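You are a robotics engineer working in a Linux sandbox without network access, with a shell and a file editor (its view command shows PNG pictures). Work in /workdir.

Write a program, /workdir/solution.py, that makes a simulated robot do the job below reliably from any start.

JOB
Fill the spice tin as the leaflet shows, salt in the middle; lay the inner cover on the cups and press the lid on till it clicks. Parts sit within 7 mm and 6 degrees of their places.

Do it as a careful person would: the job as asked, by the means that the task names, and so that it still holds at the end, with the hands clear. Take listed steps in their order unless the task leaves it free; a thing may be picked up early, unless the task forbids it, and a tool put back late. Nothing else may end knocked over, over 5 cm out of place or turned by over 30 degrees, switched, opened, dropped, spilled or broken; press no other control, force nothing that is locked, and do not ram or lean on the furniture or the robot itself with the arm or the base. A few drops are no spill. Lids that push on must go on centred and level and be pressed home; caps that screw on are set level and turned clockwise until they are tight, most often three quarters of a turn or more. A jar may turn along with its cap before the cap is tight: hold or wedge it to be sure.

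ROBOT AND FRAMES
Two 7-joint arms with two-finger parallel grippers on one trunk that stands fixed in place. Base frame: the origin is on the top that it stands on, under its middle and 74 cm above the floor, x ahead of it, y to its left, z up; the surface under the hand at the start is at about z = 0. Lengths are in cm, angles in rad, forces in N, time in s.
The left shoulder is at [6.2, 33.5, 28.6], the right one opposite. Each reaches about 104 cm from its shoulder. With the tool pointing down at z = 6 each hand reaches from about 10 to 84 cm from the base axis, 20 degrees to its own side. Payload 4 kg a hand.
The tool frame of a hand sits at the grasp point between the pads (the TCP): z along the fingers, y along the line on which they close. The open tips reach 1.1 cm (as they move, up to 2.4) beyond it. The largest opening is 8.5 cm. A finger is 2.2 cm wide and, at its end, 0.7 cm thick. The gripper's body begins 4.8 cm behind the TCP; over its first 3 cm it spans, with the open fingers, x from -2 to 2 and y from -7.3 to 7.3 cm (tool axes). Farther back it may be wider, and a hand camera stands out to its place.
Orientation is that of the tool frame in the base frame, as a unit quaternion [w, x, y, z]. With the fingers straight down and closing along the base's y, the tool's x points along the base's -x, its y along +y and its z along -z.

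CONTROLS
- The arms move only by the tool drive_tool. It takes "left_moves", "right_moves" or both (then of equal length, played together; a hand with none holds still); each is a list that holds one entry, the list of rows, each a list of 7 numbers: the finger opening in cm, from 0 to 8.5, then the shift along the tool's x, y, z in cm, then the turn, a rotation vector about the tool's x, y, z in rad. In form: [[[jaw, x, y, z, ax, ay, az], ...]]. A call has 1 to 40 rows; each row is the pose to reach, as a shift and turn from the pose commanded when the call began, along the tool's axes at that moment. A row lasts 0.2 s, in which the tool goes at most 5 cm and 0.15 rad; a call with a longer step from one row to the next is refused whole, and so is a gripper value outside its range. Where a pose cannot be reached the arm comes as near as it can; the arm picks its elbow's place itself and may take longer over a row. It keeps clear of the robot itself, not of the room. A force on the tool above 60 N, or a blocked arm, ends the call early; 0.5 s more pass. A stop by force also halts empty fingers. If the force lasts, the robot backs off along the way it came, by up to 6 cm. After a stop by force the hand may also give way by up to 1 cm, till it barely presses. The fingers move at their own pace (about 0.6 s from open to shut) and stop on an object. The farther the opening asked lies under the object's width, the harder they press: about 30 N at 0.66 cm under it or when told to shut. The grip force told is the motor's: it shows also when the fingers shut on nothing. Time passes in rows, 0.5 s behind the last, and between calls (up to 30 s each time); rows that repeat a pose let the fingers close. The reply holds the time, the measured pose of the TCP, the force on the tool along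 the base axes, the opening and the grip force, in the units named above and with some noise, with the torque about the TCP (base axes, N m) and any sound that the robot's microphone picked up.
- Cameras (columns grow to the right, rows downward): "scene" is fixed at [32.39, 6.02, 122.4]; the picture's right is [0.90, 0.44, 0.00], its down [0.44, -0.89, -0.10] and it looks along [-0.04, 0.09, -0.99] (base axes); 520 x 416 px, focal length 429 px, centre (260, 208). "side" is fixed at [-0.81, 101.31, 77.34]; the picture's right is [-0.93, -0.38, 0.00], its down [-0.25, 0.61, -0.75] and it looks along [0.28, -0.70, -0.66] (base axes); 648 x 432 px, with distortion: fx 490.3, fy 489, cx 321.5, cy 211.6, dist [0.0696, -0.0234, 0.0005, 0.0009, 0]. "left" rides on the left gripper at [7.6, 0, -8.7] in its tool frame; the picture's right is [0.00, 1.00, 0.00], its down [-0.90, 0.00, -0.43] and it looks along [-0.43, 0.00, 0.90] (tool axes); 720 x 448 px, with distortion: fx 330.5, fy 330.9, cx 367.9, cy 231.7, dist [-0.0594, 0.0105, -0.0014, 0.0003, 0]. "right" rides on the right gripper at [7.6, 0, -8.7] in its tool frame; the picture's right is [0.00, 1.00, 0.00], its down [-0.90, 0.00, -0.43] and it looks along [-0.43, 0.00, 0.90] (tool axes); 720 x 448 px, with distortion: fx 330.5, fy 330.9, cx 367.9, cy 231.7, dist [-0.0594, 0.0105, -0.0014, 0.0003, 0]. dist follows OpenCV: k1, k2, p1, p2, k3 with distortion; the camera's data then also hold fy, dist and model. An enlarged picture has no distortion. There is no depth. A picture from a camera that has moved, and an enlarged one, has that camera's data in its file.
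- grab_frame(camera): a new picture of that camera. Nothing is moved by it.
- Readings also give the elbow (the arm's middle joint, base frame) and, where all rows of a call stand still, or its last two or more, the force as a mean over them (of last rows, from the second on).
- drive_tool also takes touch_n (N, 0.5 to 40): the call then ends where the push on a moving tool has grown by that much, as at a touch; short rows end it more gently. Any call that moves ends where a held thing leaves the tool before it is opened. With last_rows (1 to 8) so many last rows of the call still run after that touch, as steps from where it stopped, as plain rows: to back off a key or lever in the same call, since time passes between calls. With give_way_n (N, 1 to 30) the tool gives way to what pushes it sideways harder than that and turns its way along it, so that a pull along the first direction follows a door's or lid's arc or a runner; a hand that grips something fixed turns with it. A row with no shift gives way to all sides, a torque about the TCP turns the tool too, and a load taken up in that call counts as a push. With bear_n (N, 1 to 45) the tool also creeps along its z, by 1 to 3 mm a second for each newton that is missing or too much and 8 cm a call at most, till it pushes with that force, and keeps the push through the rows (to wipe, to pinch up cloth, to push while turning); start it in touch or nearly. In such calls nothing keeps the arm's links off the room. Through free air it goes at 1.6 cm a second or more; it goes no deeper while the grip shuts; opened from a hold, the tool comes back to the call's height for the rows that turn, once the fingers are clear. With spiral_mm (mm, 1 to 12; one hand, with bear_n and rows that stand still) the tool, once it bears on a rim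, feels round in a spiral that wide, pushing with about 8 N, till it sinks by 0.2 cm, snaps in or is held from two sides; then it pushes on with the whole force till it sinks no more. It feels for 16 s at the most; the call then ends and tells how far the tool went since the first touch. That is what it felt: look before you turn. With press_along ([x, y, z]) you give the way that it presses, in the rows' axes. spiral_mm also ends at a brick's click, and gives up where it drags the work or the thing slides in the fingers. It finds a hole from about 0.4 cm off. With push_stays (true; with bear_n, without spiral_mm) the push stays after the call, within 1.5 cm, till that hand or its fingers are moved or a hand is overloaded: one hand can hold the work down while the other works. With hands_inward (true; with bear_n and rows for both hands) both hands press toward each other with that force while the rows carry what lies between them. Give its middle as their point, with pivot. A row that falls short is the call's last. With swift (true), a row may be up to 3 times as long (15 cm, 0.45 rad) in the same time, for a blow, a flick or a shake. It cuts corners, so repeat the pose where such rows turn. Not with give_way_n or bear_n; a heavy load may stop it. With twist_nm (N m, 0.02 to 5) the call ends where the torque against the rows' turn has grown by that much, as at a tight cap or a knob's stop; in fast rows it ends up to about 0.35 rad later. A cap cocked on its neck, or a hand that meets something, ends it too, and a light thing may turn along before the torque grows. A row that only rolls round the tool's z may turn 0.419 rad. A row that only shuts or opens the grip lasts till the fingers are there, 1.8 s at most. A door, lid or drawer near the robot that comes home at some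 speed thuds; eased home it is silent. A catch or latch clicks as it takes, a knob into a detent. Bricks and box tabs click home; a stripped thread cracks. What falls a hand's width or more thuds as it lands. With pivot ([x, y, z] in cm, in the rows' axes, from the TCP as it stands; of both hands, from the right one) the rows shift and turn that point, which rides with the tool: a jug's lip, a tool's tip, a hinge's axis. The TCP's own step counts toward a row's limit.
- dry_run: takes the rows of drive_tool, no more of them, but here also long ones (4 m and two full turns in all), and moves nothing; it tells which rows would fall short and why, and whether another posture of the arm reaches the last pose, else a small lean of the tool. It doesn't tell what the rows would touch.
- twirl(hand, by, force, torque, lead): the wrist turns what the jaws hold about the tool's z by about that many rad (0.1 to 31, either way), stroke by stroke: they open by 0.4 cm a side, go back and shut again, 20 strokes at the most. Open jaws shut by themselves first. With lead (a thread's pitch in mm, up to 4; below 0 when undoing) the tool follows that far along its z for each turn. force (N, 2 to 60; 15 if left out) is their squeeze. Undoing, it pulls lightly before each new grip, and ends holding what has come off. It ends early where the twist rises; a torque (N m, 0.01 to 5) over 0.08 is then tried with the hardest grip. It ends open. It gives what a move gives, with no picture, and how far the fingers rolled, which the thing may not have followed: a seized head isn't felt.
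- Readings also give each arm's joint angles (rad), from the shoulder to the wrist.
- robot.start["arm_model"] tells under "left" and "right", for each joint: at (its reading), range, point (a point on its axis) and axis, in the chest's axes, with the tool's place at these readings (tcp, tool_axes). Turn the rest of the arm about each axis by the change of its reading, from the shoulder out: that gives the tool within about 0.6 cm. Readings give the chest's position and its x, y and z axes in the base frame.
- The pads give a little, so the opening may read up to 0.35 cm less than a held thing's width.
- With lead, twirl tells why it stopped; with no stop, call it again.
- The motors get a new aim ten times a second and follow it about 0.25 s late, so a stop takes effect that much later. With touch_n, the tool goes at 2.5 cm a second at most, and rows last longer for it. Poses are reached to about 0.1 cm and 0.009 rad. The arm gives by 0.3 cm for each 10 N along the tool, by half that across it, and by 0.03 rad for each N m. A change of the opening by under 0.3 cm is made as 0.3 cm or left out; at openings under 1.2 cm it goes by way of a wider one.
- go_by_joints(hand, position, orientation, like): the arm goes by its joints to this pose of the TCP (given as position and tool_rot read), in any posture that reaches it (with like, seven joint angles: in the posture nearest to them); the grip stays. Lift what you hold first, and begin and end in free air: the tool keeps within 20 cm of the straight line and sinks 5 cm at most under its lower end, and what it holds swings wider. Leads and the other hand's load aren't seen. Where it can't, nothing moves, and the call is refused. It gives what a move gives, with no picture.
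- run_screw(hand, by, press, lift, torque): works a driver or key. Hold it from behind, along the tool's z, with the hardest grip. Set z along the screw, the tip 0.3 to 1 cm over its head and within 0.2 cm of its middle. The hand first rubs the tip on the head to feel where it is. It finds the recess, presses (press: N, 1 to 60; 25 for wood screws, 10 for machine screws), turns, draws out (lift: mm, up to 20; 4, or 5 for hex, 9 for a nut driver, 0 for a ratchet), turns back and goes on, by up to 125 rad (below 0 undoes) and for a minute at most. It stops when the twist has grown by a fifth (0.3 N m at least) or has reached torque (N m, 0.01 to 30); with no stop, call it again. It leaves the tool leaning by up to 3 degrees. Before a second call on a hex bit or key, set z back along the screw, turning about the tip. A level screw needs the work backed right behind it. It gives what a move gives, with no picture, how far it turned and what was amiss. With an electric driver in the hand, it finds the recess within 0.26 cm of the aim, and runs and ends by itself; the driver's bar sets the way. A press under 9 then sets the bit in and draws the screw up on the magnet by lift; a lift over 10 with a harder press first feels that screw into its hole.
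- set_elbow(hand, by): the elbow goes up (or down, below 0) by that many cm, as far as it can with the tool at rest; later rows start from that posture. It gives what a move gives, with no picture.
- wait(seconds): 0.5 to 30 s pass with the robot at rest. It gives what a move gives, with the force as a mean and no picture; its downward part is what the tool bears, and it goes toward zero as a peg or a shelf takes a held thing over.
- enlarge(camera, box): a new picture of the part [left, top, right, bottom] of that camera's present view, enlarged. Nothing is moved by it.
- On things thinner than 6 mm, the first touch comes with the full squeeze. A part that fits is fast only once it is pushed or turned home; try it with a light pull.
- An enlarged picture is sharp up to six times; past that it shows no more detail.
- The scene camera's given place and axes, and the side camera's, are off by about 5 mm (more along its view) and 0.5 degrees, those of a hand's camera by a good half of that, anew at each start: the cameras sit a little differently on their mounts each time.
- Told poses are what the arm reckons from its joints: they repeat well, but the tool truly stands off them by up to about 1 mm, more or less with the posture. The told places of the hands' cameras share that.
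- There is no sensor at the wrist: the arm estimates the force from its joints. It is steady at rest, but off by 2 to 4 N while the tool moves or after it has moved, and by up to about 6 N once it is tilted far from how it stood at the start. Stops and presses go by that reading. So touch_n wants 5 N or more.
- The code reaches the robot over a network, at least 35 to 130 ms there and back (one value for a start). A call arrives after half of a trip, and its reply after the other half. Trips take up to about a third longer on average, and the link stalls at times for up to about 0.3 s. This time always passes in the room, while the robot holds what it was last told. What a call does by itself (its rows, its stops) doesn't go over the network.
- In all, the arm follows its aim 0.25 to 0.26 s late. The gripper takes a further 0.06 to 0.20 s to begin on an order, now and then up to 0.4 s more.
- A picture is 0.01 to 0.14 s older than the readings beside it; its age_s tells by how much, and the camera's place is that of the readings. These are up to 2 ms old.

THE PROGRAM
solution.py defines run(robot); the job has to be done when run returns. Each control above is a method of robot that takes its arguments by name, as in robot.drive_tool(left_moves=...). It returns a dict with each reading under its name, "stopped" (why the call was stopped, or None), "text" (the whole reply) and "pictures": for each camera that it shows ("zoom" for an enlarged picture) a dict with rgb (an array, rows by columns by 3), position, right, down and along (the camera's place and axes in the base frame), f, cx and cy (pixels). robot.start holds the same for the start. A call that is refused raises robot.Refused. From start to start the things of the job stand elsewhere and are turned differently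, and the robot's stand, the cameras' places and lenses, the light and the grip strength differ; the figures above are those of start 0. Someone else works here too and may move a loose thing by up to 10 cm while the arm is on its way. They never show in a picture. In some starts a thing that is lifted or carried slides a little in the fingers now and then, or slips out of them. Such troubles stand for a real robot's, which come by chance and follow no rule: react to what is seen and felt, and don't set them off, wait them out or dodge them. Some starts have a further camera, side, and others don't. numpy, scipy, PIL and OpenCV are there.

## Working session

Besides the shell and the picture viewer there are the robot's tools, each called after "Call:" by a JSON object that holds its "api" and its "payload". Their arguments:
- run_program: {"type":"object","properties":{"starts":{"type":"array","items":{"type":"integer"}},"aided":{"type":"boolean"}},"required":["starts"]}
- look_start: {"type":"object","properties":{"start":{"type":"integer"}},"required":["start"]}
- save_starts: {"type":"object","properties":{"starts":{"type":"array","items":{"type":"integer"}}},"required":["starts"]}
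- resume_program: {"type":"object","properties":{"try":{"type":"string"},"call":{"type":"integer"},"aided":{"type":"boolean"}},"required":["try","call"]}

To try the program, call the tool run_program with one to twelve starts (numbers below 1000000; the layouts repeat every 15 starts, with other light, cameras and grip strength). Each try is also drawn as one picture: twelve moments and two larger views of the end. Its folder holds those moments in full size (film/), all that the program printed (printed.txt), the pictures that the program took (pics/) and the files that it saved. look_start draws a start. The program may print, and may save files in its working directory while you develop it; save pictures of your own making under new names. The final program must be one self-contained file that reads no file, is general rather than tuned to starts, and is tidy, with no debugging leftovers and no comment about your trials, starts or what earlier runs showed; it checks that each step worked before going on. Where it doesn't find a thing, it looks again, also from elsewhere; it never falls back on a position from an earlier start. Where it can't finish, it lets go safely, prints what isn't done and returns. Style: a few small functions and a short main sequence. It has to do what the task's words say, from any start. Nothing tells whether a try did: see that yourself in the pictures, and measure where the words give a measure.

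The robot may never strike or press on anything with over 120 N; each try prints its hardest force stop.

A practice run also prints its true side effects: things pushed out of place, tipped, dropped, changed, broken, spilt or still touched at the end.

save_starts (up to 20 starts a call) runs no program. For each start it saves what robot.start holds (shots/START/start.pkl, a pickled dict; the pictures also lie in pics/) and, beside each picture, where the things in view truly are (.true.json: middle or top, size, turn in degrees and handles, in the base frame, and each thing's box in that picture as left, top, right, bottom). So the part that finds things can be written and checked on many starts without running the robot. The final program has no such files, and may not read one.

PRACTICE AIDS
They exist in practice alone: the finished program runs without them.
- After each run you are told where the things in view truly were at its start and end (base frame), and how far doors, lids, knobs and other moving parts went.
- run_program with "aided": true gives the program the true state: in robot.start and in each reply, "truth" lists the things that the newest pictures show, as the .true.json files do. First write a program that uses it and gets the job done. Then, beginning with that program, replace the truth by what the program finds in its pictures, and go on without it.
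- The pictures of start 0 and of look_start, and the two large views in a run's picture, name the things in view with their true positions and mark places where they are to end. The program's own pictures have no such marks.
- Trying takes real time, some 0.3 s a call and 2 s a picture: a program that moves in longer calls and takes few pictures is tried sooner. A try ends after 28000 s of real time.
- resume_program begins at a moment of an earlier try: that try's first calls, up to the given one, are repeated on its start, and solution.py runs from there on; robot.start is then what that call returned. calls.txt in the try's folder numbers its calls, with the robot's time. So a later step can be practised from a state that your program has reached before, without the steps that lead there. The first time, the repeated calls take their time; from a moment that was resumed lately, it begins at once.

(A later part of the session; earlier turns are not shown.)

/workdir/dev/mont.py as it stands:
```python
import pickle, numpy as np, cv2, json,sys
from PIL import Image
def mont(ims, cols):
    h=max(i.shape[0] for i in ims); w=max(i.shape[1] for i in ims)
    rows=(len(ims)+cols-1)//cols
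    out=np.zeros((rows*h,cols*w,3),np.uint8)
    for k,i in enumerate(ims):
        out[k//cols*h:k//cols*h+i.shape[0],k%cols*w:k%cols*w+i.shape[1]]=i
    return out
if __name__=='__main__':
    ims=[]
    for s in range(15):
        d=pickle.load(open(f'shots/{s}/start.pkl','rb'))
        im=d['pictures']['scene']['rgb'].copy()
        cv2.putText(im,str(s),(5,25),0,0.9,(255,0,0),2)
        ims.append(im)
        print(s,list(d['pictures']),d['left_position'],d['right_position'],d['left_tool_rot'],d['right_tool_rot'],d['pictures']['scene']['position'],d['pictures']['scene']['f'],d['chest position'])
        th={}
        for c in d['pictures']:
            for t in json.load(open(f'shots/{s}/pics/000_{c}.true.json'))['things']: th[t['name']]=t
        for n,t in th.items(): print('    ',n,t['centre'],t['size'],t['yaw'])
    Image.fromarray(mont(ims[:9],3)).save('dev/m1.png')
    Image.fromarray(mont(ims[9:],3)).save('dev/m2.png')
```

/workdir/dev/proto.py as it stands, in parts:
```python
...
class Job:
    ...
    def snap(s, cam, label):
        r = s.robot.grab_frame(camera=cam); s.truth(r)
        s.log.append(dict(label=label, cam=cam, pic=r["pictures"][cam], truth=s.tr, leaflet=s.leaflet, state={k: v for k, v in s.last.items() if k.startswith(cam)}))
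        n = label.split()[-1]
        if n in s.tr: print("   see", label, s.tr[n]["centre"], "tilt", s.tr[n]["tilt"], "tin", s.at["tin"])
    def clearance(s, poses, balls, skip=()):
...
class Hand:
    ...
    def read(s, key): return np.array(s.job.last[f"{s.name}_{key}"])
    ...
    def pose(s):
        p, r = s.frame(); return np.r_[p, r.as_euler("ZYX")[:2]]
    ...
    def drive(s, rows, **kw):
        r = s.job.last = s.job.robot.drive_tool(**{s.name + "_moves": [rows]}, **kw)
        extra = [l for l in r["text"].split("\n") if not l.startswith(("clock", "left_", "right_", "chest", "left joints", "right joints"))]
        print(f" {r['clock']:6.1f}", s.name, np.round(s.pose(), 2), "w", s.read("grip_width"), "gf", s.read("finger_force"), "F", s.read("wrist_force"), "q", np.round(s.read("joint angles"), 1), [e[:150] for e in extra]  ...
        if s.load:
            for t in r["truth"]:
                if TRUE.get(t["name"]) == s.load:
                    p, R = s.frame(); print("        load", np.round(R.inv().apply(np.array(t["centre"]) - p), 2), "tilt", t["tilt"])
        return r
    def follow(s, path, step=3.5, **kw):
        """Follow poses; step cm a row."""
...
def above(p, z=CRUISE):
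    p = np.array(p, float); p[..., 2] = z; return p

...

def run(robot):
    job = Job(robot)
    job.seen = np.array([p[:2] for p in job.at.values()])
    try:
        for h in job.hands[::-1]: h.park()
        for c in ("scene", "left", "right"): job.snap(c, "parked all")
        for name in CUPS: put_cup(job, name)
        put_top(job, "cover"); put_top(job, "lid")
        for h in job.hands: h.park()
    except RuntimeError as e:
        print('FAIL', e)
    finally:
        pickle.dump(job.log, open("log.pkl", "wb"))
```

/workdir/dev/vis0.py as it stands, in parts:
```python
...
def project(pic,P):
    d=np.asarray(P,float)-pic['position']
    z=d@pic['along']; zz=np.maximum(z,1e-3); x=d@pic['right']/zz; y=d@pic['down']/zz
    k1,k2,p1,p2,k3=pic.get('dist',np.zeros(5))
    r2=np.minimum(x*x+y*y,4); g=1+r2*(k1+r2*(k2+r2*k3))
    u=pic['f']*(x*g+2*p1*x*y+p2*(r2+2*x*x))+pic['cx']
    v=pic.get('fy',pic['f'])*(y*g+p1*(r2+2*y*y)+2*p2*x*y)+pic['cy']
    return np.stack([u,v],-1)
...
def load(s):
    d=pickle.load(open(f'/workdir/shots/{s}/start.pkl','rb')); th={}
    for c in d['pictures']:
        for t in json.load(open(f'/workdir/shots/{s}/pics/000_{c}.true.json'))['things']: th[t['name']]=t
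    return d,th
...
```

View /workdir/dev/m1.png

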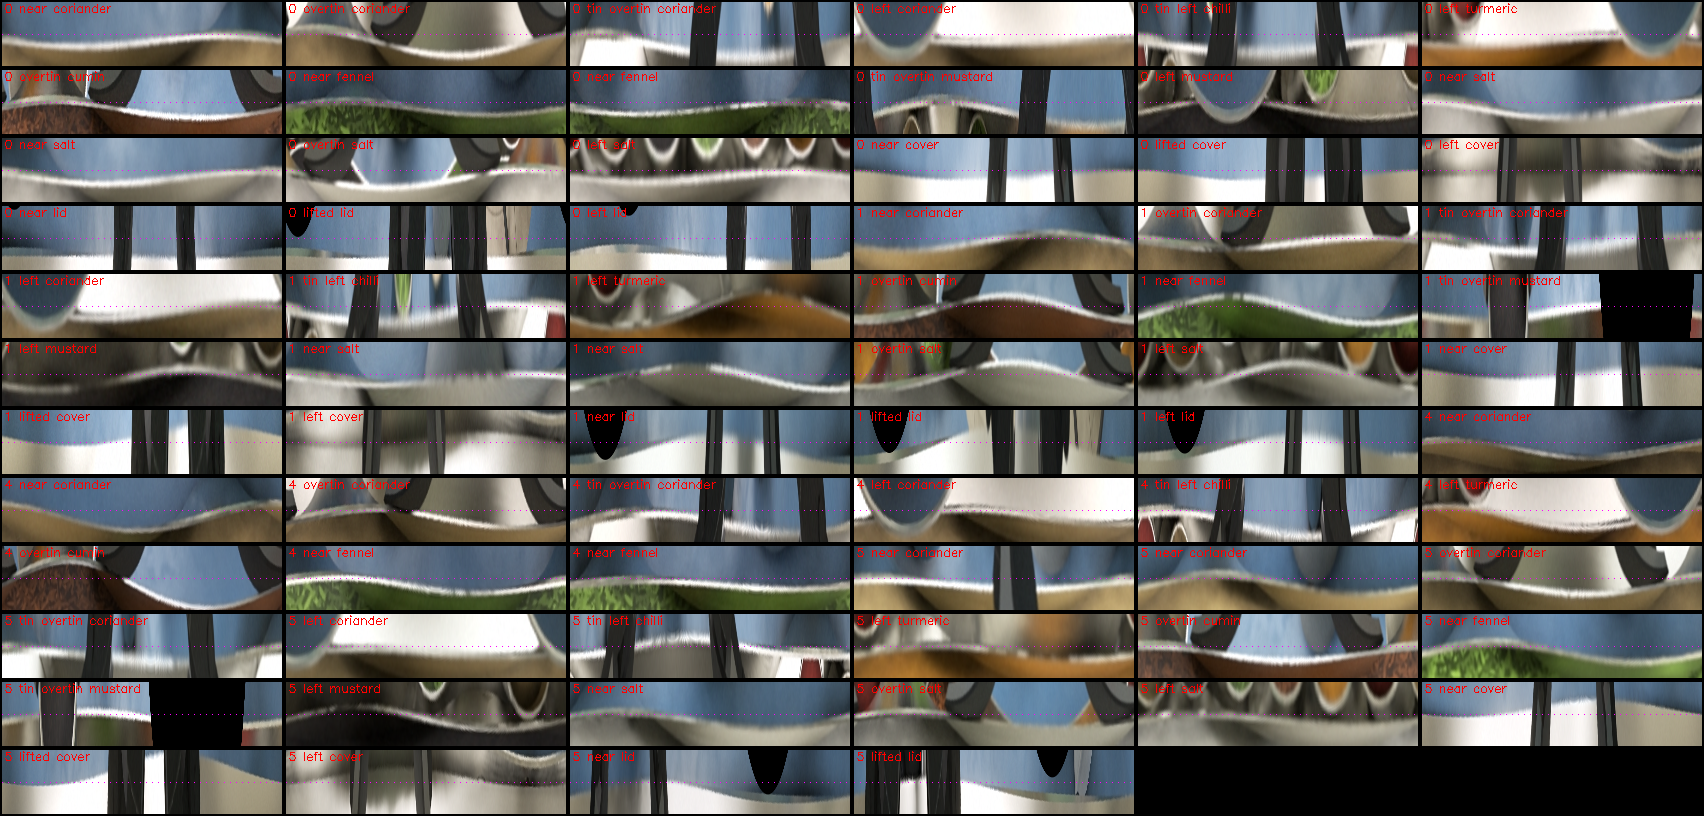

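```bash
cd /workdir/dev && cat > fit1.py <<'E'
import pickle,sys,numpy as np,cv2,time
from scipy.ndimage import gaussian_filter1d
from scipy.spatial.transform import Rotation
from scipy.optimize import least_squares
from vis0 import project
def unit(a): return np.stack([np.cos(a), np.sin(a)], -1)
def norm(v): return np.linalg.norm(v, axis=-1)
def sample(pic, xy, z):
    uv = project(pic, np.dstack([xy, np.broadcast_to(z, xy.shape[:2])])).astype(np.float32)
    return cv2.remap(pic['rgb'].astype(np.float32), uv[...,0], uv[...,1], cv2.INTER_LINEAR, borderValue=(np.nan,)*3)
def fit(pic, c, z, r, ridge, reach=.8):
    spokes = unit(np.arange(120)*np.pi/60); step=.025
    c=np.array(c,float); rr=r
    px = norm(np.r_[c,z]-pic['position'])/pic['f']
    for reach in (reach,.15):
        radii = rr+np.arange(-2*reach-.4,2*reach+.4,step)
        im = np.log(sample(pic, c+spokes[:,None]*radii[:,None], z)+20)
        s = max(.05,px)/step
        if ridge: resp = -gaussian_filter1d(im.min(-1), s, order=2, mode='nearest')*s*s
        else: resp = norm(gaussian_filter1d(im, s, axis=1, order=1, mode='nearest'))*s*.4
        resp=np.nan_to_num(resp)
        vote=np.tanh(resp/.06)
        g=np.linspace(-reach,reach,21)
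        d=np.stack(np.meshgrid(g,g,g*.6),-1).reshape(-1,3)
        al=d[:,:2]@spokes.T
        rho=al+np.sqrt((rr+d[:,2:])**2-(d[:,:2]**2).sum(1)[:,None]+al**2)
        idx=np.round((rho-radii[0])/step).astype(int).clip(0,len(radii)-1)
        sc=vote[np.arange(120),idx].mean(1); k=sc.argmax()
        c0=c; c=c+d[k,:2]; rr+=d[k,2]
    near=np.abs(radii-rho[k][:,None])<.1
    j=np.where(near,resp,-9).argmax(1); w=vote[np.arange(120),j].clip(0)
    pts=c0+spokes*radii[j,None]
    v=least_squares(lambda v:w*(norm(pts-v[:2])-v[2]),np.r_[c,rr],loss='cauchy',f_scale=.03).x
    return v, sc[k], (w*(np.abs(norm(pts-v[:2])-v[2])<.05)).mean()
GEO={'tin':(9.0,7.4,1),'cover':(8.5,.2,0),'lid':(9.3,1.55,0)}
if __name__=='__main__':
  out=[]
  for run in sys.argv[1:]:
    log=pickle.load(open(f'../runs/{run}/log.pkl','rb'))
    for k,e in enumerate(log):
        w,n=e['label'].split()
        if w in('parked','press'): continue
        names=[n]
        if w in('overtin','entering','left') and n not in('lid','cover'): names+=['tin']
        if w=='left' and n not in('lid','cover'): names+=[m for m,t in e['truth'].items() if m not in (n,'tin','lid','cover') and t['foot_top_z'][0]>.2]
        for m in names:
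            if m not in e['truth']: continue
            t=e['truth'][m]; r,h,ridge=GEO.get(m,(2.72,4.5,1)); z=t['centre'][2]-t['size'][2]/2+h if t['foot_top_z'][0]>.5 else t['foot_top_z'][0]+h
            if m=='tin' and np.hypot(*(np.array(t['centre'][:2])-e['state'][e['cam']+'_position'][:2]))>8: continue
            v,s,q=fit(e['pic'],t['centre'][:2],z,r,ridge)
            out.append(dict(run=run,k=k,cam=e['cam'],label=e['label'],name=m,true=np.r_[t['centre'][:2],z],v=v,s=s,q=q,pic={a:b for a,b in e['pic'].items() if a!='rgb'}))
  pickle.dump(out,open('fits.pkl','wb'))
E
time python fit1.py 007_start0 008_start1 008_start4 008_start5 008_start11
cat > ev1.py <<'E'
import pickle,numpy as np,collections
from scipy.optimize import least_squares
from scipy.spatial.transform import Rotation
np.set_printoptions(suppress=True,precision=3,linewidth=200)
out=pickle.load(open('fits.pkl','rb'))
keys=sorted({(o['run'],o['cam']) for o in out}); kinds=['cup','tin','cover','lid']
kind=lambda o:kinds.index(o['name']) if o['name'] in kinds else 0
C=np.array([o['pic']['position'] for o in out]); A=np.array([[o['pic'][a] for a in('right','down','along')] for o in out])
V=np.array([[*o['v'][:2],o['true'][2]] for o in out]); R=np.array([o['v'][2] for o in out]); T=np.array([o['true'] for o in out])
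K=np.array([kind(o) for o in out]); I=np.array([keys.index((o['run'],o['cam'])) for o in out])
def res(p):
    r=p[:4][K]; m=p[4:].reshape(-1,6)[I]
    d=(V-C)*(r/R)[:,None]; dc=np.einsum('nij,nj->ni',A,d)
    dc=dc+np.cross(m[:,3:],dc)+m[:,:3]
    return C+np.einsum('nij,ni->nj',A,dc)-T
f=lambda p:np.r_[(res(p)*[1,1,.6]).ravel(),(p[4:].reshape(-1,6)*[.15,.15,.15,9,9,9]).ravel()]
p=least_squares(f,np.r_[2.72,9,8.5,9.3,np.zeros(6*len(keys))],loss='soft_l1',f_scale=.08).x
print('radii',p[:4])
for k,m in zip(keys,p[4:].reshape(-1,6)): print(k,m[:3],np.degrees(m[3:]))
E=res(p); g=collections.defaultdict(list)
for o,e in zip(out,E):
    w,n=o['label'].split(); g[kinds[kind(o)],w+('' if n==o['name'] or o['name']=='tin' else '-other')].append([np.hypot(*e[:2]),e[2],o['s'],o['q']])
for k,v in sorted(g.items()):
    v=np.array(v); print(k,len(v),'xy med/90/max',np.percentile(v[:,0],[50,90,100]),'z',np.percentile(v[:,1],[0,10,50,90,100]),'q',np.percentile(v[:,3],[0,10,50]))
print([(o['run'][4:],o['k'],o['label'],o['name'],round(float(np.hypot(*e[:2])),2),round(float(o['q']),2)) for o,e in zip(out,E) if np.hypot(*e[:2])>.3 and o['q']>.25])
E
python ev1.py
```

```text
radii [2.714 8.986 8.68  9.271]
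('007_start0', 'left') [-0.147  0.097 -0.331] [0.128 0.23  0.199]
('007_start0', 'right') [-0.089  0.169 -0.185] [ 0.105  0.297 -0.11 ]
('008_start1', 'left') [-0.276  0.049 -0.019] [-0.096  0.354 -0.201]
('008_start1', 'right') [ 0.196 -0.148  0.111] [ 0.172  0.128 -0.067]
('008_start11', 'left') [-0.06   0.009 -0.307] [-0.125 -0.431  0.077]
('008_start11', 'right') [0.006 0.099 0.309] [ 0.301 -0.256  0.161]
('008_start4', 'left') [ 0.173  0.024 -0.27 ] [-0.206  0.051 -0.173]
('008_start4', 'right') [0.141 0.435 0.104] [-0.501  0.107 -0.339]
('008_start5', 'left') [-0.044 -0.067  0.046] [ 0.375 -0.102 -0.126]
('008_start5', 'right') [ 0.008  0.284 -0.174] [0.473 0.173 0.135]
('cover', 'entering') 3 xy med/90/max [0.066 0.092 0.099] z [0.046 0.046 0.048 0.075 0.082] q [0.493 0.522 0.636]
('cover', 'gripped') 3 xy med/90/max [0.11  0.128 0.133] z [0.05  0.053 0.065 0.092 0.099] q [0.689 0.698 0.733]
('cover', 'left') 3 xy med/90/max [0.046 0.051 0.052] z [-0.022 -0.018 -0.005 -0.001 -0.   ] q [0.767 0.769 0.775]
('cover', 'lifted') 3 xy med/90/max [0.126 0.13  0.13 ] z [0.049 0.051 0.06  0.157 0.182] q [0.598 0.609 0.654]
('cover', 'near') 3 xy med/90/max [0.07  0.082 0.085] z [0.052 0.055 0.065 0.069 0.07 ] q [0.758 0.77  0.817]
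('cover', 'over') 3 xy med/90/max [0.08  0.093 0.096] z [0.007 0.014 0.044 0.103 0.117] q [0.833 0.849 0.912]
('cover', 'overtin') 3 xy med/90/max [0.065 0.097 0.104] z [0.038 0.038 0.039 0.087 0.099] q [0.593 0.599 0.625]
('cover', 'released') 3 xy med/90/max [0.052 0.087 0.095] z [0.01  0.012 0.019 0.026 0.028] q [0.806 0.811 0.833]
('cover', 'touch') 3 xy med/90/max [0.047 0.085 0.094] z [0.011 0.013 0.02  0.021 0.021] q [0.713 0.714 0.719]
('cup', 'entering') 31 xy med/90/max [0.077 0.221 0.366] z [-0.219 -0.065  0.002  0.093  0.182] q [0.612 0.784 0.891]
('cup', 'gripped') 38 xy med/90/max [0.094 0.164 0.224] z [-0.061 -0.035  0.018  0.172  0.194] q [0.468 0.672 0.816]
('cup', 'left') 36 xy med/90/max [0.072 0.186 0.26 ] z [-0.223 -0.147 -0.03   0.274  0.485] q [0.605 0.702 0.927]
('cup', 'left-other') 108 xy med/90/max [0.088 0.653 7.443] z [-4.98  -0.2   -0.022  0.084  0.699] q [0.    0.288 0.741]
('cup', 'lifted') 38 xy med/90/max [0.093 0.191 0.287] z [-0.46  -0.04   0.019  0.203  1.552] q [0.46  0.657 0.804]
('cup', 'near') 40 xy med/90/max [0.085 0.149 0.261] z [-0.11  -0.068 -0.008  0.144  0.254] q [0.616 0.813 0.916]
('cup', 'over') 40 xy med/90/max [0.08  0.149 0.196] z [-0.124 -0.076  0.012  0.118  0.203] q [0.624 0.882 0.967]
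('cup', 'overspot') 5 xy med/90/max [0.074 0.14  0.155] z [-0.022 -0.015 -0.     0.152  0.212] q [0.703 0.724 0.758]
('cup', 'overtin') 32 xy med/90/max [0.076 0.174 0.41 ] z [-0.3   -0.069 -0.006  0.139  0.298] q [0.584 0.775 0.876]
('cup', 'released') 36 xy med/90/max [0.088 0.199 0.294] z [-0.117 -0.059 -0.012  0.176  0.299] q [0.567 0.681 0.798]
('lid', 'entering') 2 xy med/90/max [0.104 0.123 0.128] z [0.014 0.015 0.02  0.025 0.026] q [0.41  0.421 0.467]
('lid', 'gripped') 3 xy med/90/max [0.108 0.121 0.125] z [0.003 0.003 0.005 0.008 0.009] q [0.645 0.654 0.689]
('lid', 'left') 2 xy med/90/max [0.107 0.117 0.119] z [0.086 0.091 0.11  0.13  0.135] q [0.5 0.5 0.5]
('lid', 'lifted') 3 xy med/90/max [0.119 0.157 0.167] z [-0.047 -0.036  0.009  0.025  0.029] q [0.525 0.543 0.617]
('lid', 'near') 3 xy med/90/max [0.098 0.143 0.155] z [-0.02  -0.017 -0.005 -0.001  0.   ] q [0.693 0.705 0.755]
('lid', 'over') 3 xy med/90/max [0.16  0.232 0.25 ] z [-0.011 -0.007  0.008  0.073  0.09 ] q [0.461 0.524 0.777]
('lid', 'overtin') 2 xy med/90/max [0.125 0.135 0.137] z [0.025 0.025 0.027 0.028 0.029] q [0.45  0.454 0.47 ]
('lid', 'released') 2 xy med/90/max [0.073 0.098 0.104] z [0.062 0.067 0.087 0.107 0.112] q [0.525 0.53  0.552]
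('lid', 'touch') 2 xy med/90/max [0.06  0.074 0.077] z [-0.061 -0.048  0.005  0.058  0.071] q [0.484 0.488 0.504]
('tin', 'entering') 31 xy med/90/max [0.096 0.169 0.231] z [-0.133 -0.102 -0.031  0.005  0.027] q [0.326 0.371 0.458]
('tin', 'left') 31 xy med/90/max [0.063 0.148 0.187] z [-0.11  -0.055 -0.022  0.023  0.094] q [0.55  0.599 0.655]
('tin', 'overtin') 31 xy med/90/max [0.067 0.143 0.188] z [-0.106 -0.05  -0.013  0.028  0.104] q [0.481 0.515 0.554]
[('start0', 56, 'left mustard', 'chilli', 1.34, 0.39), ('start0', 56, 'left mustard', 'coriander', 0.57, 0.52), ('start0', 64, 'left mustard', 'cumin', 0.55, 0.64), ('start0', 71, 'left salt', 'chilli', 0.53, 0.46), ('start0', 71, 'left salt', 'mustard', 1.2, 0.29), ('start0', 71, 'left salt', 'fennel', 1.71, 0.3), ('start5', 44, 'left fennel', 'turmeric', 0.55, 0.6), ('start5', 44, 'left fennel', 'coriander', 0.58, 0.53), ('start5', 57, 'overtin salt', 'salt', 0.41, 0.58), ('start5', 58, 'entering salt', 'salt', 0.37, 0.61), ('start11', 23, 'overtin turmeric', 'turmeric', 0.32, 0.77)]
real	0m56.215s
user	1m32.856s
sys	0m13.919s
```

```bash
cd /workdir && tail -n 30 runs/007_start0/calls.txt | cut -c1-150; grep -A30 "see lifted lid" runs/007_start0/printed.txt | cut -c1-150
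```

```text
246 319.9 s drive_tool
247 321.5 s drive_tool
248 321.6 s grab_frame
249 323.9 s drive_tool
250 324.0 s grab_frame
251 324.4 s dry_run
252 328.7 s drive_tool
253 328.7 s grab_frame
254 330.3 s drive_tool
255 330.4 s grab_frame
256 333.2 s drive_tool
257 333.3 s grab_frame
258 335.1 s drive_tool
259 335.2 s grab_frame
260 337.0 s drive_tool
261 337.0 s grab_frame
262 338.8 s drive_tool
263 338.9 s grab_frame
264 340.6 s drive_tool
265 340.7 s grab_frame
266 342.5 s drive_tool
267 342.5 s grab_frame
268 344.3 s drive_tool
269 344.4 s grab_frame
270 346.6 s drive_tool
271 346.6 s grab_frame
272 348.2 s drive_tool
273 348.3 s grab_frame
274 349.4 s drive_tool
275 354.0 s drive_tool
   see lifted lid [34.3, -23.3, 12.0] tilt 0 tin [27.7 20.7  0. ]
  328.7 right [ 2.755e+01  2.069e+01  1.457e+01  1.310e+00 -1.000e-02] w 2.75 gf 29.9 F [ 0.7 -1.2 -2.7] q [ 1.1  0.8 -0.1  1.2  0.1  1.1  0.1]  
   see overtin lid [27.6, 20.7, 12.1] tilt 0 tin [27.7 20.7  0. ]
  330.3 right [27.7  20.64 12.65  1.31  0.  ] w 2.75 gf 30.1 F [-1.1  0.4 -2.1] q [ 1.1  0.8 -0.1  1.3  0.1  1.1  0.1]  
   see entering lid [27.7, 20.7, 10.2] tilt 0 tin [27.7 20.7  0. ]
  333.2 right [27.68 20.74 10.74  1.3  -0.  ] w 2.75 gf 29.1 F [-1.1 -0.5  0.8] q [ 1.1  0.8 -0.1  1.3  0.1  1.1  0.1] ["stopped in row 11 (right hand
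   see touch lid [27.7, 20.7, 8.3] tilt 0 tin [27.7 20.7  0. ]
  335.1 right [27.68 20.76 10.72  1.3  -0.  ] w 2.75 gf 29.8 F [-1.3 -1.4  3.8] q [ 1.1  0.8 -0.1  1.3  0.1  1.1  0.1]  
   see press lid [27.7, 20.7, 8.2] tilt 0 tin [27.7 20.7  0. ]
  337.0 right [27.7  20.77 10.72  1.3  -0.  ] w 2.75 gf 29.6 F [-1.9 -2.5  6.9] q [ 1.1  0.8 -0.1  1.3  0.1  1.1  0.1]  
   see press lid [27.7, 20.8, 8.2] tilt 0 tin [27.7 20.7  0. ]
  338.8 right [27.69 20.78 10.71  1.3  -0.  ] w 2.75 gf 29.6 F [-1.4 -3.3 11.6] q [ 1.1  0.8 -0.1  1.3  0.1  1.   0.1]  
   see press lid [27.7, 20.8, 8.2] tilt 0 tin [27.7 20.7  0. ]
  340.6 right [27.71 20.81 10.71  1.31 -0.  ] w 2.75 gf 29.9 F [-2.5 -4.4 14.3] q [ 1.1  0.8 -0.1  1.3  0.1  1.   0.1]  
   see press lid [27.7, 20.8, 8.2] tilt 0 tin [27.7 20.7  0. ]
  342.5 right [27.69 20.76 10.59  1.31 -0.  ] w 2.75 gf 30.1 F [-2.6 -5.5 18. ] q [ 1.1  0.8 -0.1  1.3  0.1  1.   0.1] ['heard: snap'] 
   see press lid [27.7, 20.7, 8.1] tilt 0 tin [27.7 20.7  0. ]
  344.3 right [27.69 20.77 10.59  1.31 -0.  ] w 2.75 gf 29.2 F [-3.2 -6.8 21.3] q [ 1.1  0.8 -0.1  1.3  0.1  1.   0.1]  
   see press lid [27.7, 20.8, 8.1] tilt 0 tin [27.7 20.8  0. ]
  346.6 right [27.69 20.77 10.59  1.31 -0.  ] w 5.05 gf 0.1 F [-1.3  0.   0.3] q [ 1.1  0.8 -0.1  1.3  0.1  1.   0.1]  
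   see released lid [27.7, 20.8, 8.1] tilt 0 tin [27.7 20.8  0. ]
  348.2 right [27.67 20.77 13.16  1.31  0.  ] w 5.05 gf 0.0 F [ 0.  -0.8 -0.4] q [ 1.1  0.8 -0.1  1.2  0.1  1.1  0.1]  
   see left lid [27.7, 20.8, 8.1] tilt 0 tin [27.7 20.8  0. ]
  349.4 right [27.67 20.75 14.51  1.31  0.  ] w 5.05 gf 0.0 F [-0.8 -1.2  0.1] q [ 1.1  0.8 -0.1  1.2  0.1  1.1  0.1]  
  354.0 right [ 3.376e+01 -3.305e+01  2.403e+01 -1.000e-02 -0.000e+00] w 5.05 gf 0.1 F [-1.   0.4 -0.1] q [ 0.3  0.   0.3  2.1 -0.   1.   0. ]  
```

```bash
cd /workdir && python - <<'E'
s=open('dev/proto.py').read()
s=s[:s.index('def run(robot):')]
s=s.replace('        print(f" {r[\'clock\']','        0 and print(f" {r[\'clock\']').replace('        if s.load:\n            for t','        if 0:\n            for t').replace('if n in s.tr: print','if 0: print')
s+='''
def run(robot):
    job = Job.__new__(Job); job.robot=robot; job.at={}; job.log=[]; job.last=robot.start
    hand=Hand.__new__(Hand); hand.job=job; hand.name="right"; hand.jaw=0; hand.load="lid"
    job.snap("right","x lid")
    if "right_position" not in job.last: job.last=robot.wait(seconds=.5)
    p0=hand.pose(); p0[4]=0
    for k,d in enumerate([0,.15,.25,.35,.5,.15,.25,.35,.5]):
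        job.snap("right","x lid"); tin0=job.at["tin"].copy()
        p=p0.copy(); p[:2]=job.at["tin"][:2]-(job.at["lid"][:2]-hand.pose()[:2])+d*unit(p0[3]+(k>4)*np.pi/2)
        hand.follow(above(p,12.6)[None],1.); hand.follow(above(p,12.5)[None],.1)
        job.snap("right","x lid"); off=job.at["lid"][:2]-job.at["tin"][:2]
        hand.follow(above(p,10.)[None],.2,touch_n=6)
        job.snap("right","x lid")
        print(d,'off',off.round(2),'z',hand.pose()[2].round(2),'lid-tin',(job.at["lid"][:2]-job.at["tin"][:2]).round(2),'tilt',job.tr['lid']['tilt'],'tin moved',(job.at['tin']-tin0).round(2),hand.read('wrist_force'),hand.read('wrist_torque'),'snap' in job.last['text'])
        hand.follow(above(hand.pose(),12.6)[None],.5)
'''
open('solution.py','w').write(s)
E
```

```text
(no output)
```

Call:
{"api": "resume_program", "payload": {"try": "007_start0", "call": 254, "aided": true}}

```text
start 0: the program ran to its end; ended at 398 s after 64 calls; force stops 0; side effects: dabba lid is still touched; picture: runs/010_start0/film.png
truly, at the start (base frame, cm): spice tin middle [27.7, 20.7, 3.7], turned -94.0 degrees; salt cup middle [18.2, 43.4, 2.3], turned -93.0 degrees; turmeric cup middle [22.4, 4.3, 2.3], turned -98.0 degrees; chilli cup middle [32.8, 36.4, 2.3], turned -85.0 degrees; coriander cup middle [36.1, 3.3, 2.3], turned -89.0 degrees; mustard seed cup middle [41.1, 41.5, 2.3], turned -110.0 degrees; fennel cup middle [23.8, 35.3, 2.3], turned -83.0 degrees; cumin cup middle [17.5, -4.3, 2.3], turned -95.0 degrees; inner cover middle [33.6, 62.0, 1.0], turned -77.0 degrees; window lid middle [34.3, -23.3, 1.9], turned -109.0 degrees; leaflet middle [60.8, 31.1, 13.3], turned -93.0 degrees
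truly, at the end (base frame, cm): spice tin middle [27.5, 20.8, 3.7], turned -94.0 degrees; salt cup middle [27.5, 20.7, 2.7], turned -169.0 degrees; turmeric cup middle [30.2, 15.5, 2.7], turned -87.0 degrees; chilli cup middle [33.5, 20.5, 2.7], turned -118.0 degrees; coriander cup middle [30.8, 25.8, 2.7], turned 13.0 degrees; mustard seed cup middle [24.7, 26.1, 2.7], turned -115.0 degrees; fennel cup middle [21.5, 21.2, 2.7], turned -36.0 degrees; cumin cup middle [24.2, 15.7, 2.7], turned -112.0 degrees; inner cover middle [27.5, 20.8, 5.9], turned -152.0 degrees; window lid middle [26.9, 21.0, 10.3], turned -49.0 degrees; leaflet middle [60.8, 31.1, 13.3], turned -93.0 degrees
0 off [0.  0.1] z 10.75 lid-tin [0. 0.] tilt 0 tin moved [0. 0. 0.] [-1.4 -2.6  0.1] [ 0.28 -0.23  0.03] False
0.15 off [0.1 0.1] z 10.72 lid-tin [0.  0.1] tilt 0 tin moved [0. 0. 0.] [-2.  -3.5 -0.1] [ 0.34 -0.09  0.06] False
0.25 off [0.1 0.2] z 10.92 lid-tin [0.1 0. ] tilt 0 tin moved [0.  0.1 0. ] [-1.2 -3.3 -1.6] [0.09 0.07 0.01] False
0.35 off [0.1 0.3] z 11.16 lid-tin [0.  0.2] tilt 4 tin moved [0. 0. 0.] [-1.8 -0.2 -0.9] [-0.15 -0.13  0.11] False
0.5 off [0.2 0.5] z 11.36 lid-tin [0.2 0.5] tilt 5 tin moved [0. 0. 0.] [-0.4 -2.9  1.4] [ 0.25 -0.04  0.04] False
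0.15 off [-0.1  0.1] z 10.73 lid-tin [-0.1  0. ] tilt 0 tin moved [0. 0. 0.] [-1.3 -1.7  0.6] [-0.12 -0.28  0.05] False
0.25 off [-0.2  0. ] z 10.72 lid-tin [0.  0.1] tilt 0 tin moved [-0.1  0.   0. ] [-1.4 -3.1  0.9] [ 0.32 -0.16 -0.08] False
0.35 off [-0.3  0.1] z 10.88 lid-tin [-0.1  0. ] tilt 2 tin moved [0. 0. 0.] [ 1.3  0.3 -1.5] [ 0.03 -0.07 -0.01] False
0.5 off [-0.5  0.2] z 11.44 lid-tin [-0.5  0.2] tilt 3 tin moved [0. 0. 0.] [-0.8 -0.9 -1.1] [ 0.04 -0.02  0.06] False
```

```bash
cd /workdir && cp dev/proto.py solution.py; cd dev && cat > det1.py <<'E'
import pickle,sys,numpy as np,cv2,time,json
from scipy.ndimage import maximum_filter
from vis0 import project,load
from fit1 import unit,norm,sample
TRUE = {"spice tin": "tin", "inner cover": "cover", "window lid": "lid", "mustard seed cup": "mustard", **{n + " cup": n for n in "coriander chilli turmeric cumin fennel salt".split()}}
KIND={'cup':(2.71,4.5),'tin':(8.99,7.4),'cover':(8.68,.2),'lid':(9.27,1.55)}
CELL=.25
GRID=np.stack(np.meshgrid(np.arange(-30,85,CELL),np.arange(-55,95,CELL),indexing='ij'),-1)
def rings(pic,r,z):
    im=np.log(sample(pic,GRID,z)+20)
    im=cv2.GaussianBlur(im,(0,0),.8)
    blue=im[...,2]-im[...,0]
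    def grad(a): gx,gy=np.gradient(a); return np.nan_to_num(gx+1j*gy)
    gb=grad(blue); gl=grad(im.mean(-1))*.6; gg=grad(im[...,1]-im[...,0])
    n=int(r/CELL)+3; o=np.arange(-n,n+1)*CELL; w=o[:,None]+1j*o
    ring=np.maximum(1-np.abs(np.abs(w)-r)/CELL/1.2,0); ring/=ring.sum(); u=w/np.maximum(np.abs(w),1e-6)
    def corr(f,k): return cv2.filter2D(f.real.astype(np.float32),-1,k.real.astype(np.float32))+cv2.filter2D(f.imag.astype(np.float32),-1,k.imag.astype(np.float32))
    E=abs(gb)**2+abs(gl)**2+abs(gg)**2
    a=corr((gb**2+gl**2+gg**2)/(E+.04**2),ring*u*u)
    b=corr(gb/np.sqrt(abs(gb)**2+.06**2),ring*u)
    return a,b
def peaks(s,th,size=13):
    ij=np.argwhere((s==maximum_filter(s,size))&(s>th)); return ij
def pictures():
    for s in range(15):
        d,th=load(s)
        for c,p in d['pictures'].items():
            yield f's{s}',c,p,{TRUE[n]:t for n,t in th.items() if n in TRUE}
    for run in ['007_start0','008_start1','008_start4','008_start5','008_start11']:
        log=pickle.load(open(f'../runs/{run}/log.pkl','rb')); tr={}
        for k,e in enumerate(log):
            tr.update(e['truth'])
            if e['label'].split()[0] in('parked','over','near','left'): yield f'{run}:{k}:{e["label"]}',e['cam'],e['pic'],dict(tr)
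if __name__=='__main__':
    out=[]
    for tag,c,pic,tr in pictures():
        for kind,(r,h) in KIND.items():
            a,b=rings(pic,r,h)
            for i,j in peaks(a+b,.5):
                p=GRID[i,j]; n,t=min(tr.items(),key=lambda x:norm(np.array(x[1]['centre'][:2])-p)); d=norm(np.array(t['centre'][:2])-p)
                u=unit(np.arange(24)*np.pi/12)
                cols=[np.nanmedian(sample(pic,p+u[None]*np.array(rr)[:,None,None],zz).reshape(-1,3),0) for rr,zz in [([.5,1,1.5,2],h),([r+1,r+2],h),([.3,.6],3.8),([4,5],h),([7.3,8],h)]]
                out.append(dict(tag=tag,cam=c,kind=kind,p=p,a=a[i,j],b=b[i,j],name=n,d=d,z=t['foot_top_z'][0],cols=cols))
    pickle.dump(out,open('dets.pkl','wb'))
E
time python det1.py 2>/dev/null; cat > ev2.py <<'E'
import pickle,numpy as np
import matplotlib; matplotlib.use('Agg'); import matplotlib.pyplot as plt
out=pickle.load(open('dets.pkl','rb'))
fig,ax=plt.subplots(2,4,figsize=(18,9))
for i,k in enumerate(['cup','tin','cover','lid']):
  for j,cams in enumerate([('scene','side'),('left','right')]):
    for o in out:
        if o['kind']!=k or o['cam'] not in cams: continue
        nk=o['name'] if o['name'] in('tin','cover','lid') else 'cup'
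        c='r' if o['d']>(2.5 if k=='cup' else 7) else 'orange' if nk!=k else 'c' if o['z']>.2 else 'g'
        o['c']=c
    s=[o for o in out if o['kind']==k and o['cam'] in cams]
    ax[j,i].scatter([o['a'] for o in s],[o['b'] for o in s],c=[o['c'] for o in s],s=8); ax[j,i].set_title(k+str(cams)); ax[j,i].grid()
plt.tight_layout(); plt.savefig('m1.png',dpi=85)
E
python ev2.py
```

```text
real	4m57.612s
user	4m53.516s
sys	0m8.252s
Traceback (most recent call last):
  File "/workdir/dev/ev2.py", line 2, in <module>
    import matplotlib; matplotlib.use('Agg'); import matplotlib.pyplot as plt
    ^^^^^^^^^^^^^^^^^
ModuleNotFoundError: No module named 'matplotlib'
```

```bash
cd /workdir/dev && cat > plot.py <<'E'
import numpy as np,cv2
from mont import mont
from PIL import Image
COL=dict(r=(255,0,0),g=(0,160,0),c=(0,190,220),o=(255,160,0),k=(0,0,0),b=(0,0,255),m=(200,0,200),y=(170,170,0))
def scatter(x,y,c,xr,yr,title,W=440,step=.2):
    im=np.full((W,W,3),255,np.uint8); X=lambda v:int((v-xr[0])/(xr[1]-xr[0])*W); Y=lambda v:int(W-(v-yr[0])/(yr[1]-yr[0])*W)
    for v in np.arange(-5,5,step):
        cv2.line(im,(X(v),0),(X(v),W),(220,220,220)); cv2.line(im,(0,Y(v)),(W,Y(v)),(220,220,220))
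        cv2.putText(im,f'{v:.1f}',(X(v),W-3),0,.35,(0,0,0)); cv2.putText(im,f'{v:.1f}',(0,Y(v)),0,.35,(0,0,0))
    for a,b,k in zip(x,y,c):
        if np.isfinite(a+b): cv2.circle(im,(X(a),Y(b)),2,COL[k],-1)
    cv2.putText(im,title,(30,14),0,.5,(0,0,0)); cv2.rectangle(im,(0,0),(W-1,W-1),(0,0,0)); return im
def save(ims,cols): Image.fromarray(mont(ims,cols)).save('/workdir/dev/m1.png')
E
cat > ev2.py <<'E'
import pickle,numpy as np
from plot import *
out=pickle.load(open('dets.pkl','rb')); ims=[]
for j,cams in enumerate([('scene','side'),('left','right')]):
  for i,k in enumerate(['cup','tin','cover','lid']):
    s=[o for o in out if o['kind']==k and o['cam'] in cams]
    for o in s:
        nk=o['name'] if o['name'] in('tin','cover','lid') else 'cup'
        o['c']='r' if o['d']>(2.5 if k=='cup' else 7) else 'o' if nk!=k else 'c' if o['z']>.2 else 'g'
    ims.append(scatter([o['a'] for o in s],[o['b'] for o in s],[o['c'] for o in s],(0,1),(-.3,1),k+str(cams)))
save(ims,4)
E
python ev2.py
```

```text
(no output)
```

View /workdir/dev/m1.png

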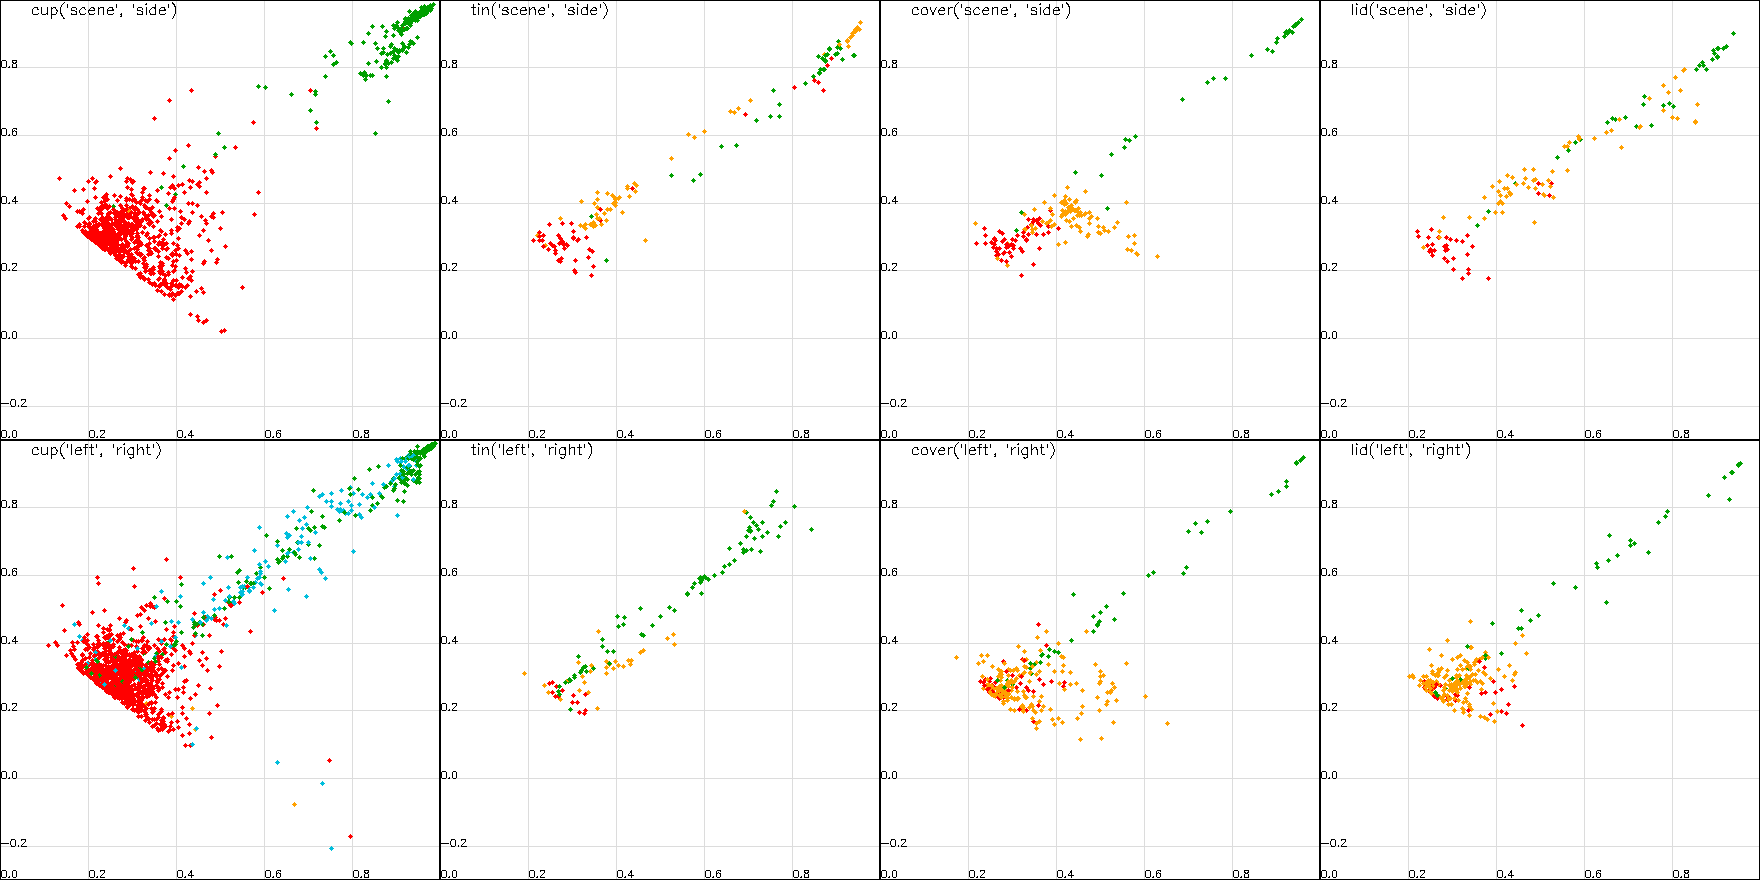

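```bash
cd /workdir/dev && cat > col1.py <<'E'
import pickle,numpy as np
from det1 import *
out=pickle.load(open('dets.pkl','rb'))
by={}
for o in out:
    if o['kind']=='cup' and min(o['a'],o['b'])>.65 and o['d']<2 and o['name'] not in('tin','lid','cover'): by.setdefault((o['tag'],o['cam']),[]).append(o)
res=[]
for tag,c,pic,tr in pictures():
    px=pic['rgb'][::4,::4].reshape(-1,3).astype(float)
    tab=np.median(px[np.log(px[:,2]+20)-np.log(px[:,0]+20)>.2],0)
    for o in by.get((tag,c),[]):
        u=unit(np.arange(24)*np.pi/12); s=sample(pic,o['p']+u[None]*np.array([.5,1,1.4,1.8,2.1])[:,None,None],4.5).reshape(-1,3)
        s=s[np.isfinite(s[:,0])]; s=s[np.argsort(s.sum(1))]
        res.append(dict(name=o['name'],tag=tag,cam=c,z=o['z'],col=s[len(s)//3:len(s)*9//10].mean(0),tab=tab))
pickle.dump(res,open('cols.pkl','wb'))
E
python col1.py 2>/dev/null; cat > col2.py <<'E'
import pickle,numpy as np
from plot import *
res=pickle.load(open('cols.pkl','rb')); C=dict(coriander='y',chilli='r',turmeric='o',cumin='m',fennel='g',mustard='k',salt='c')
L=np.log(np.array([r['col'] for r in res])+20); T=np.log(np.array([r['tab'] for r in res])+20); c=[C[r['name']] for r in res]
N=L-T+np.median(T,0); print(np.exp(np.median(T,0))-20,len(res))
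ims=[]
for A,n in((L,'raw'),(N,'norm')):
    ims+=[scatter(A[:,0]-A[:,1],A[:,1]-A[:,2],c,(-.4,1.1),(-.3,1.3),n+' r-g vs g-b',520),scatter(A[:,0]-A[:,2],A.mean(1)-4,c,(-.4,1.6),(-.5,1.7),n+' r-b vs lum',520)]
ims+=[scatter(T[:,0]-T[:,1],T[:,1]-T[:,2],c,(-.8,.2),(-.7,.3),'table',520),scatter(T[:,0]-T[:,2],T.mean(1)-4,c,(-1.2,.2),(0,1.4),'table lum',520)]
save([ims[i] for i in (0,2,4,1,3,5)],3)
E
python col2.py
```

```text
[ 90. 118. 146.] 512
```

View /workdir/dev/m1.png

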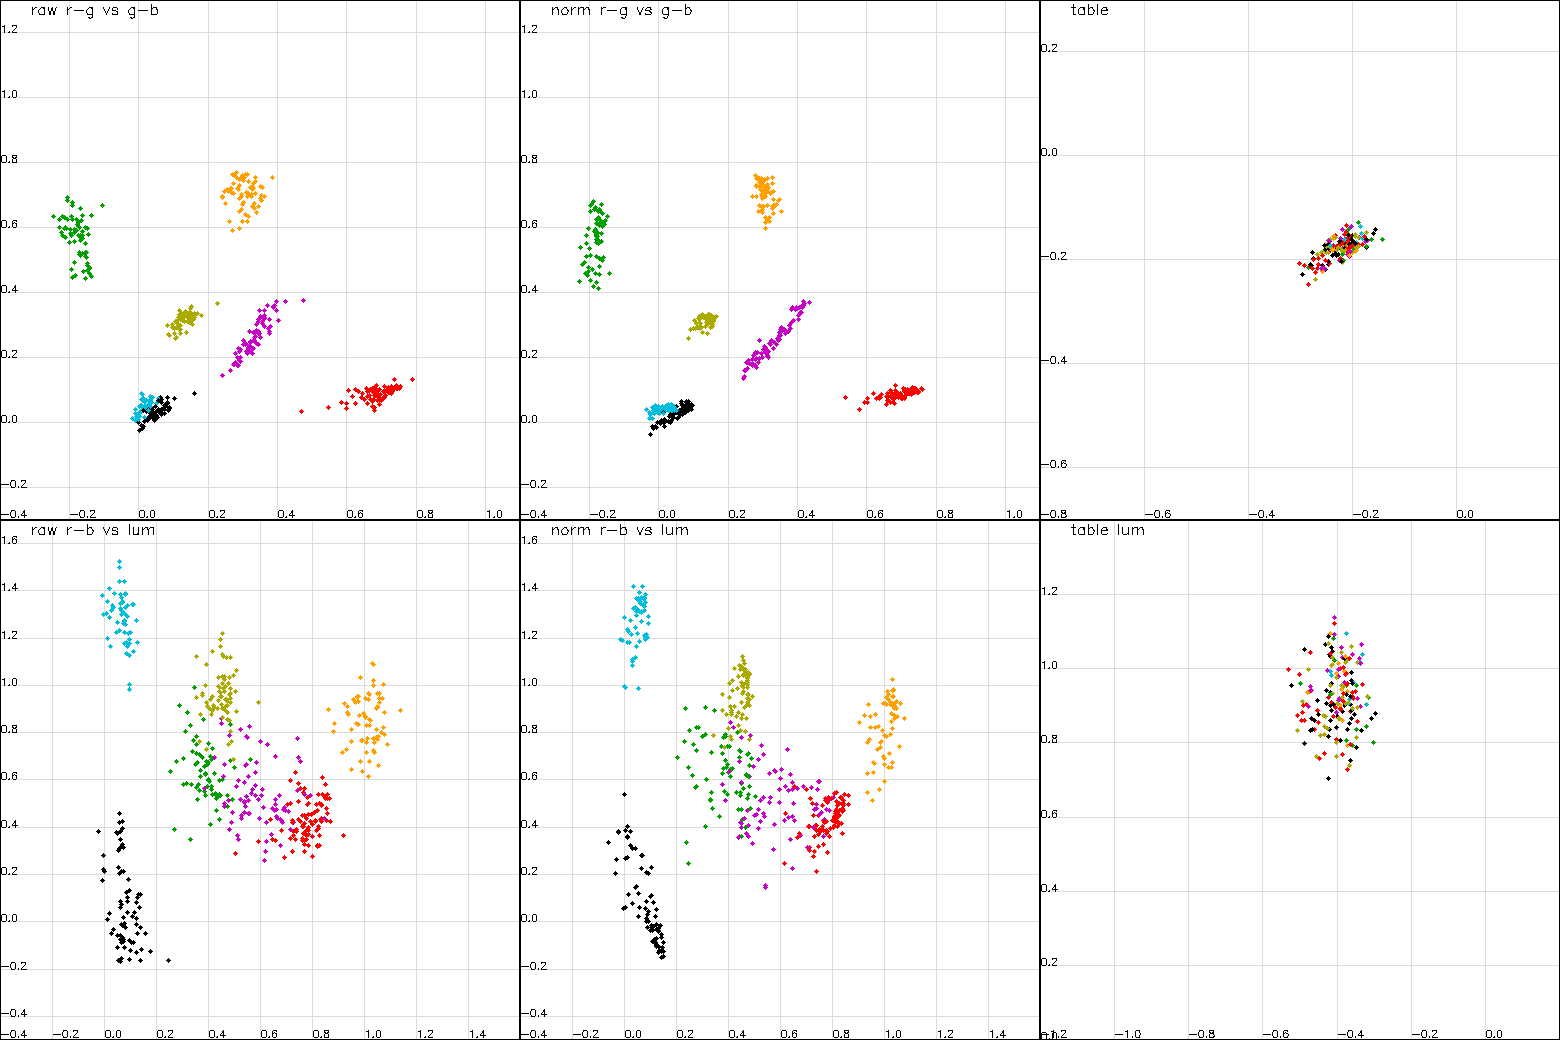

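Call:
{"api": "save_starts", "payload": {"starts": [105,106,107,108,109,110,111,112,113,114,115,116,117,118,119,125,140,155,170,185]}}

```text
shots/105: start.pkl, pics/000_scene.true.json, pics/000_right.true.json, pics/000_left.true.json, pics/000_side.true.json
shots/106: start.pkl, pics/000_scene.true.json, pics/000_right.true.json, pics/000_left.true.json, pics/000_side.true.json
shots/107: start.pkl, pics/000_scene.true.json, pics/000_right.true.json, pics/000_left.true.json, pics/000_side.true.json
shots/108: start.pkl, pics/000_scene.true.json, pics/000_right.true.json, pics/000_left.true.json, pics/000_side.true.json
shots/109: start.pkl, pics/000_scene.true.json, pics/000_right.true.json, pics/000_left.true.json, pics/000_side.true.json
shots/110: start.pkl, pics/000_scene.true.json, pics/000_right.true.json, pics/000_left.true.json, pics/000_side.true.json
shots/111: start.pkl, pics/000_scene.true.json, pics/000_right.true.json, pics/000_left.true.json, pics/000_side.true.json
shots/112: start.pkl, pics/000_scene.true.json, pics/000_right.true.json, pics/000_left.true.json, pics/000_side.true.json
shots/113: start.pkl, pics/000_scene.true.json, pics/000_right.true.json, pics/000_left.true.json, pics/000_side.true.json
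shots/114: start.pkl, pics/000_scene.true.json, pics/000_right.true.json, pics/000_left.true.json, pics/000_side.true.json
shots/115: start.pkl, pics/000_scene.true.json, pics/000_right.true.json, pics/000_left.true.json, pics/000_side.true.json
shots/116: start.pkl, pics/000_scene.true.json, pics/000_right.true.json, pics/000_left.true.json, pics/000_side.true.json
shots/117: start.pkl, pics/000_scene.true.json, pics/000_right.true.json, pics/000_left.true.json, pics/000_side.true.json
shots/118: start.pkl, pics/000_scene.true.json, pics/000_right.true.json, pics/000_left.true.json, pics/000_side.true.json
shots/119: start.pkl, pics/000_scene.true.json, pics/000_right.true.json, pics/000_left.true.json, pics/000_side.true.json
shots/125: start.pkl, pics/000_scene.true.json, pics/000_right.true.json, pics/000_left.true.json, pics/000_side.true.json
shots/140: start.pkl, pics/000_scene.true.json, pics/000_right.true.json, pics/000_left.true.json, pics/000_side.true.json
shots/155: start.pkl, pics/000_scene.true.json, pics/000_right.true.json, pics/000_left.true.json, pics/000_side.true.json
shots/170: start.pkl, pics/000_scene.true.json, pics/000_right.true.json, pics/000_left.true.json, pics/000_side.true.json
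shots/185: start.pkl, pics/000_scene.true.json, pics/000_right.true.json, pics/000_left.true.json, pics/000_side.true.json
```

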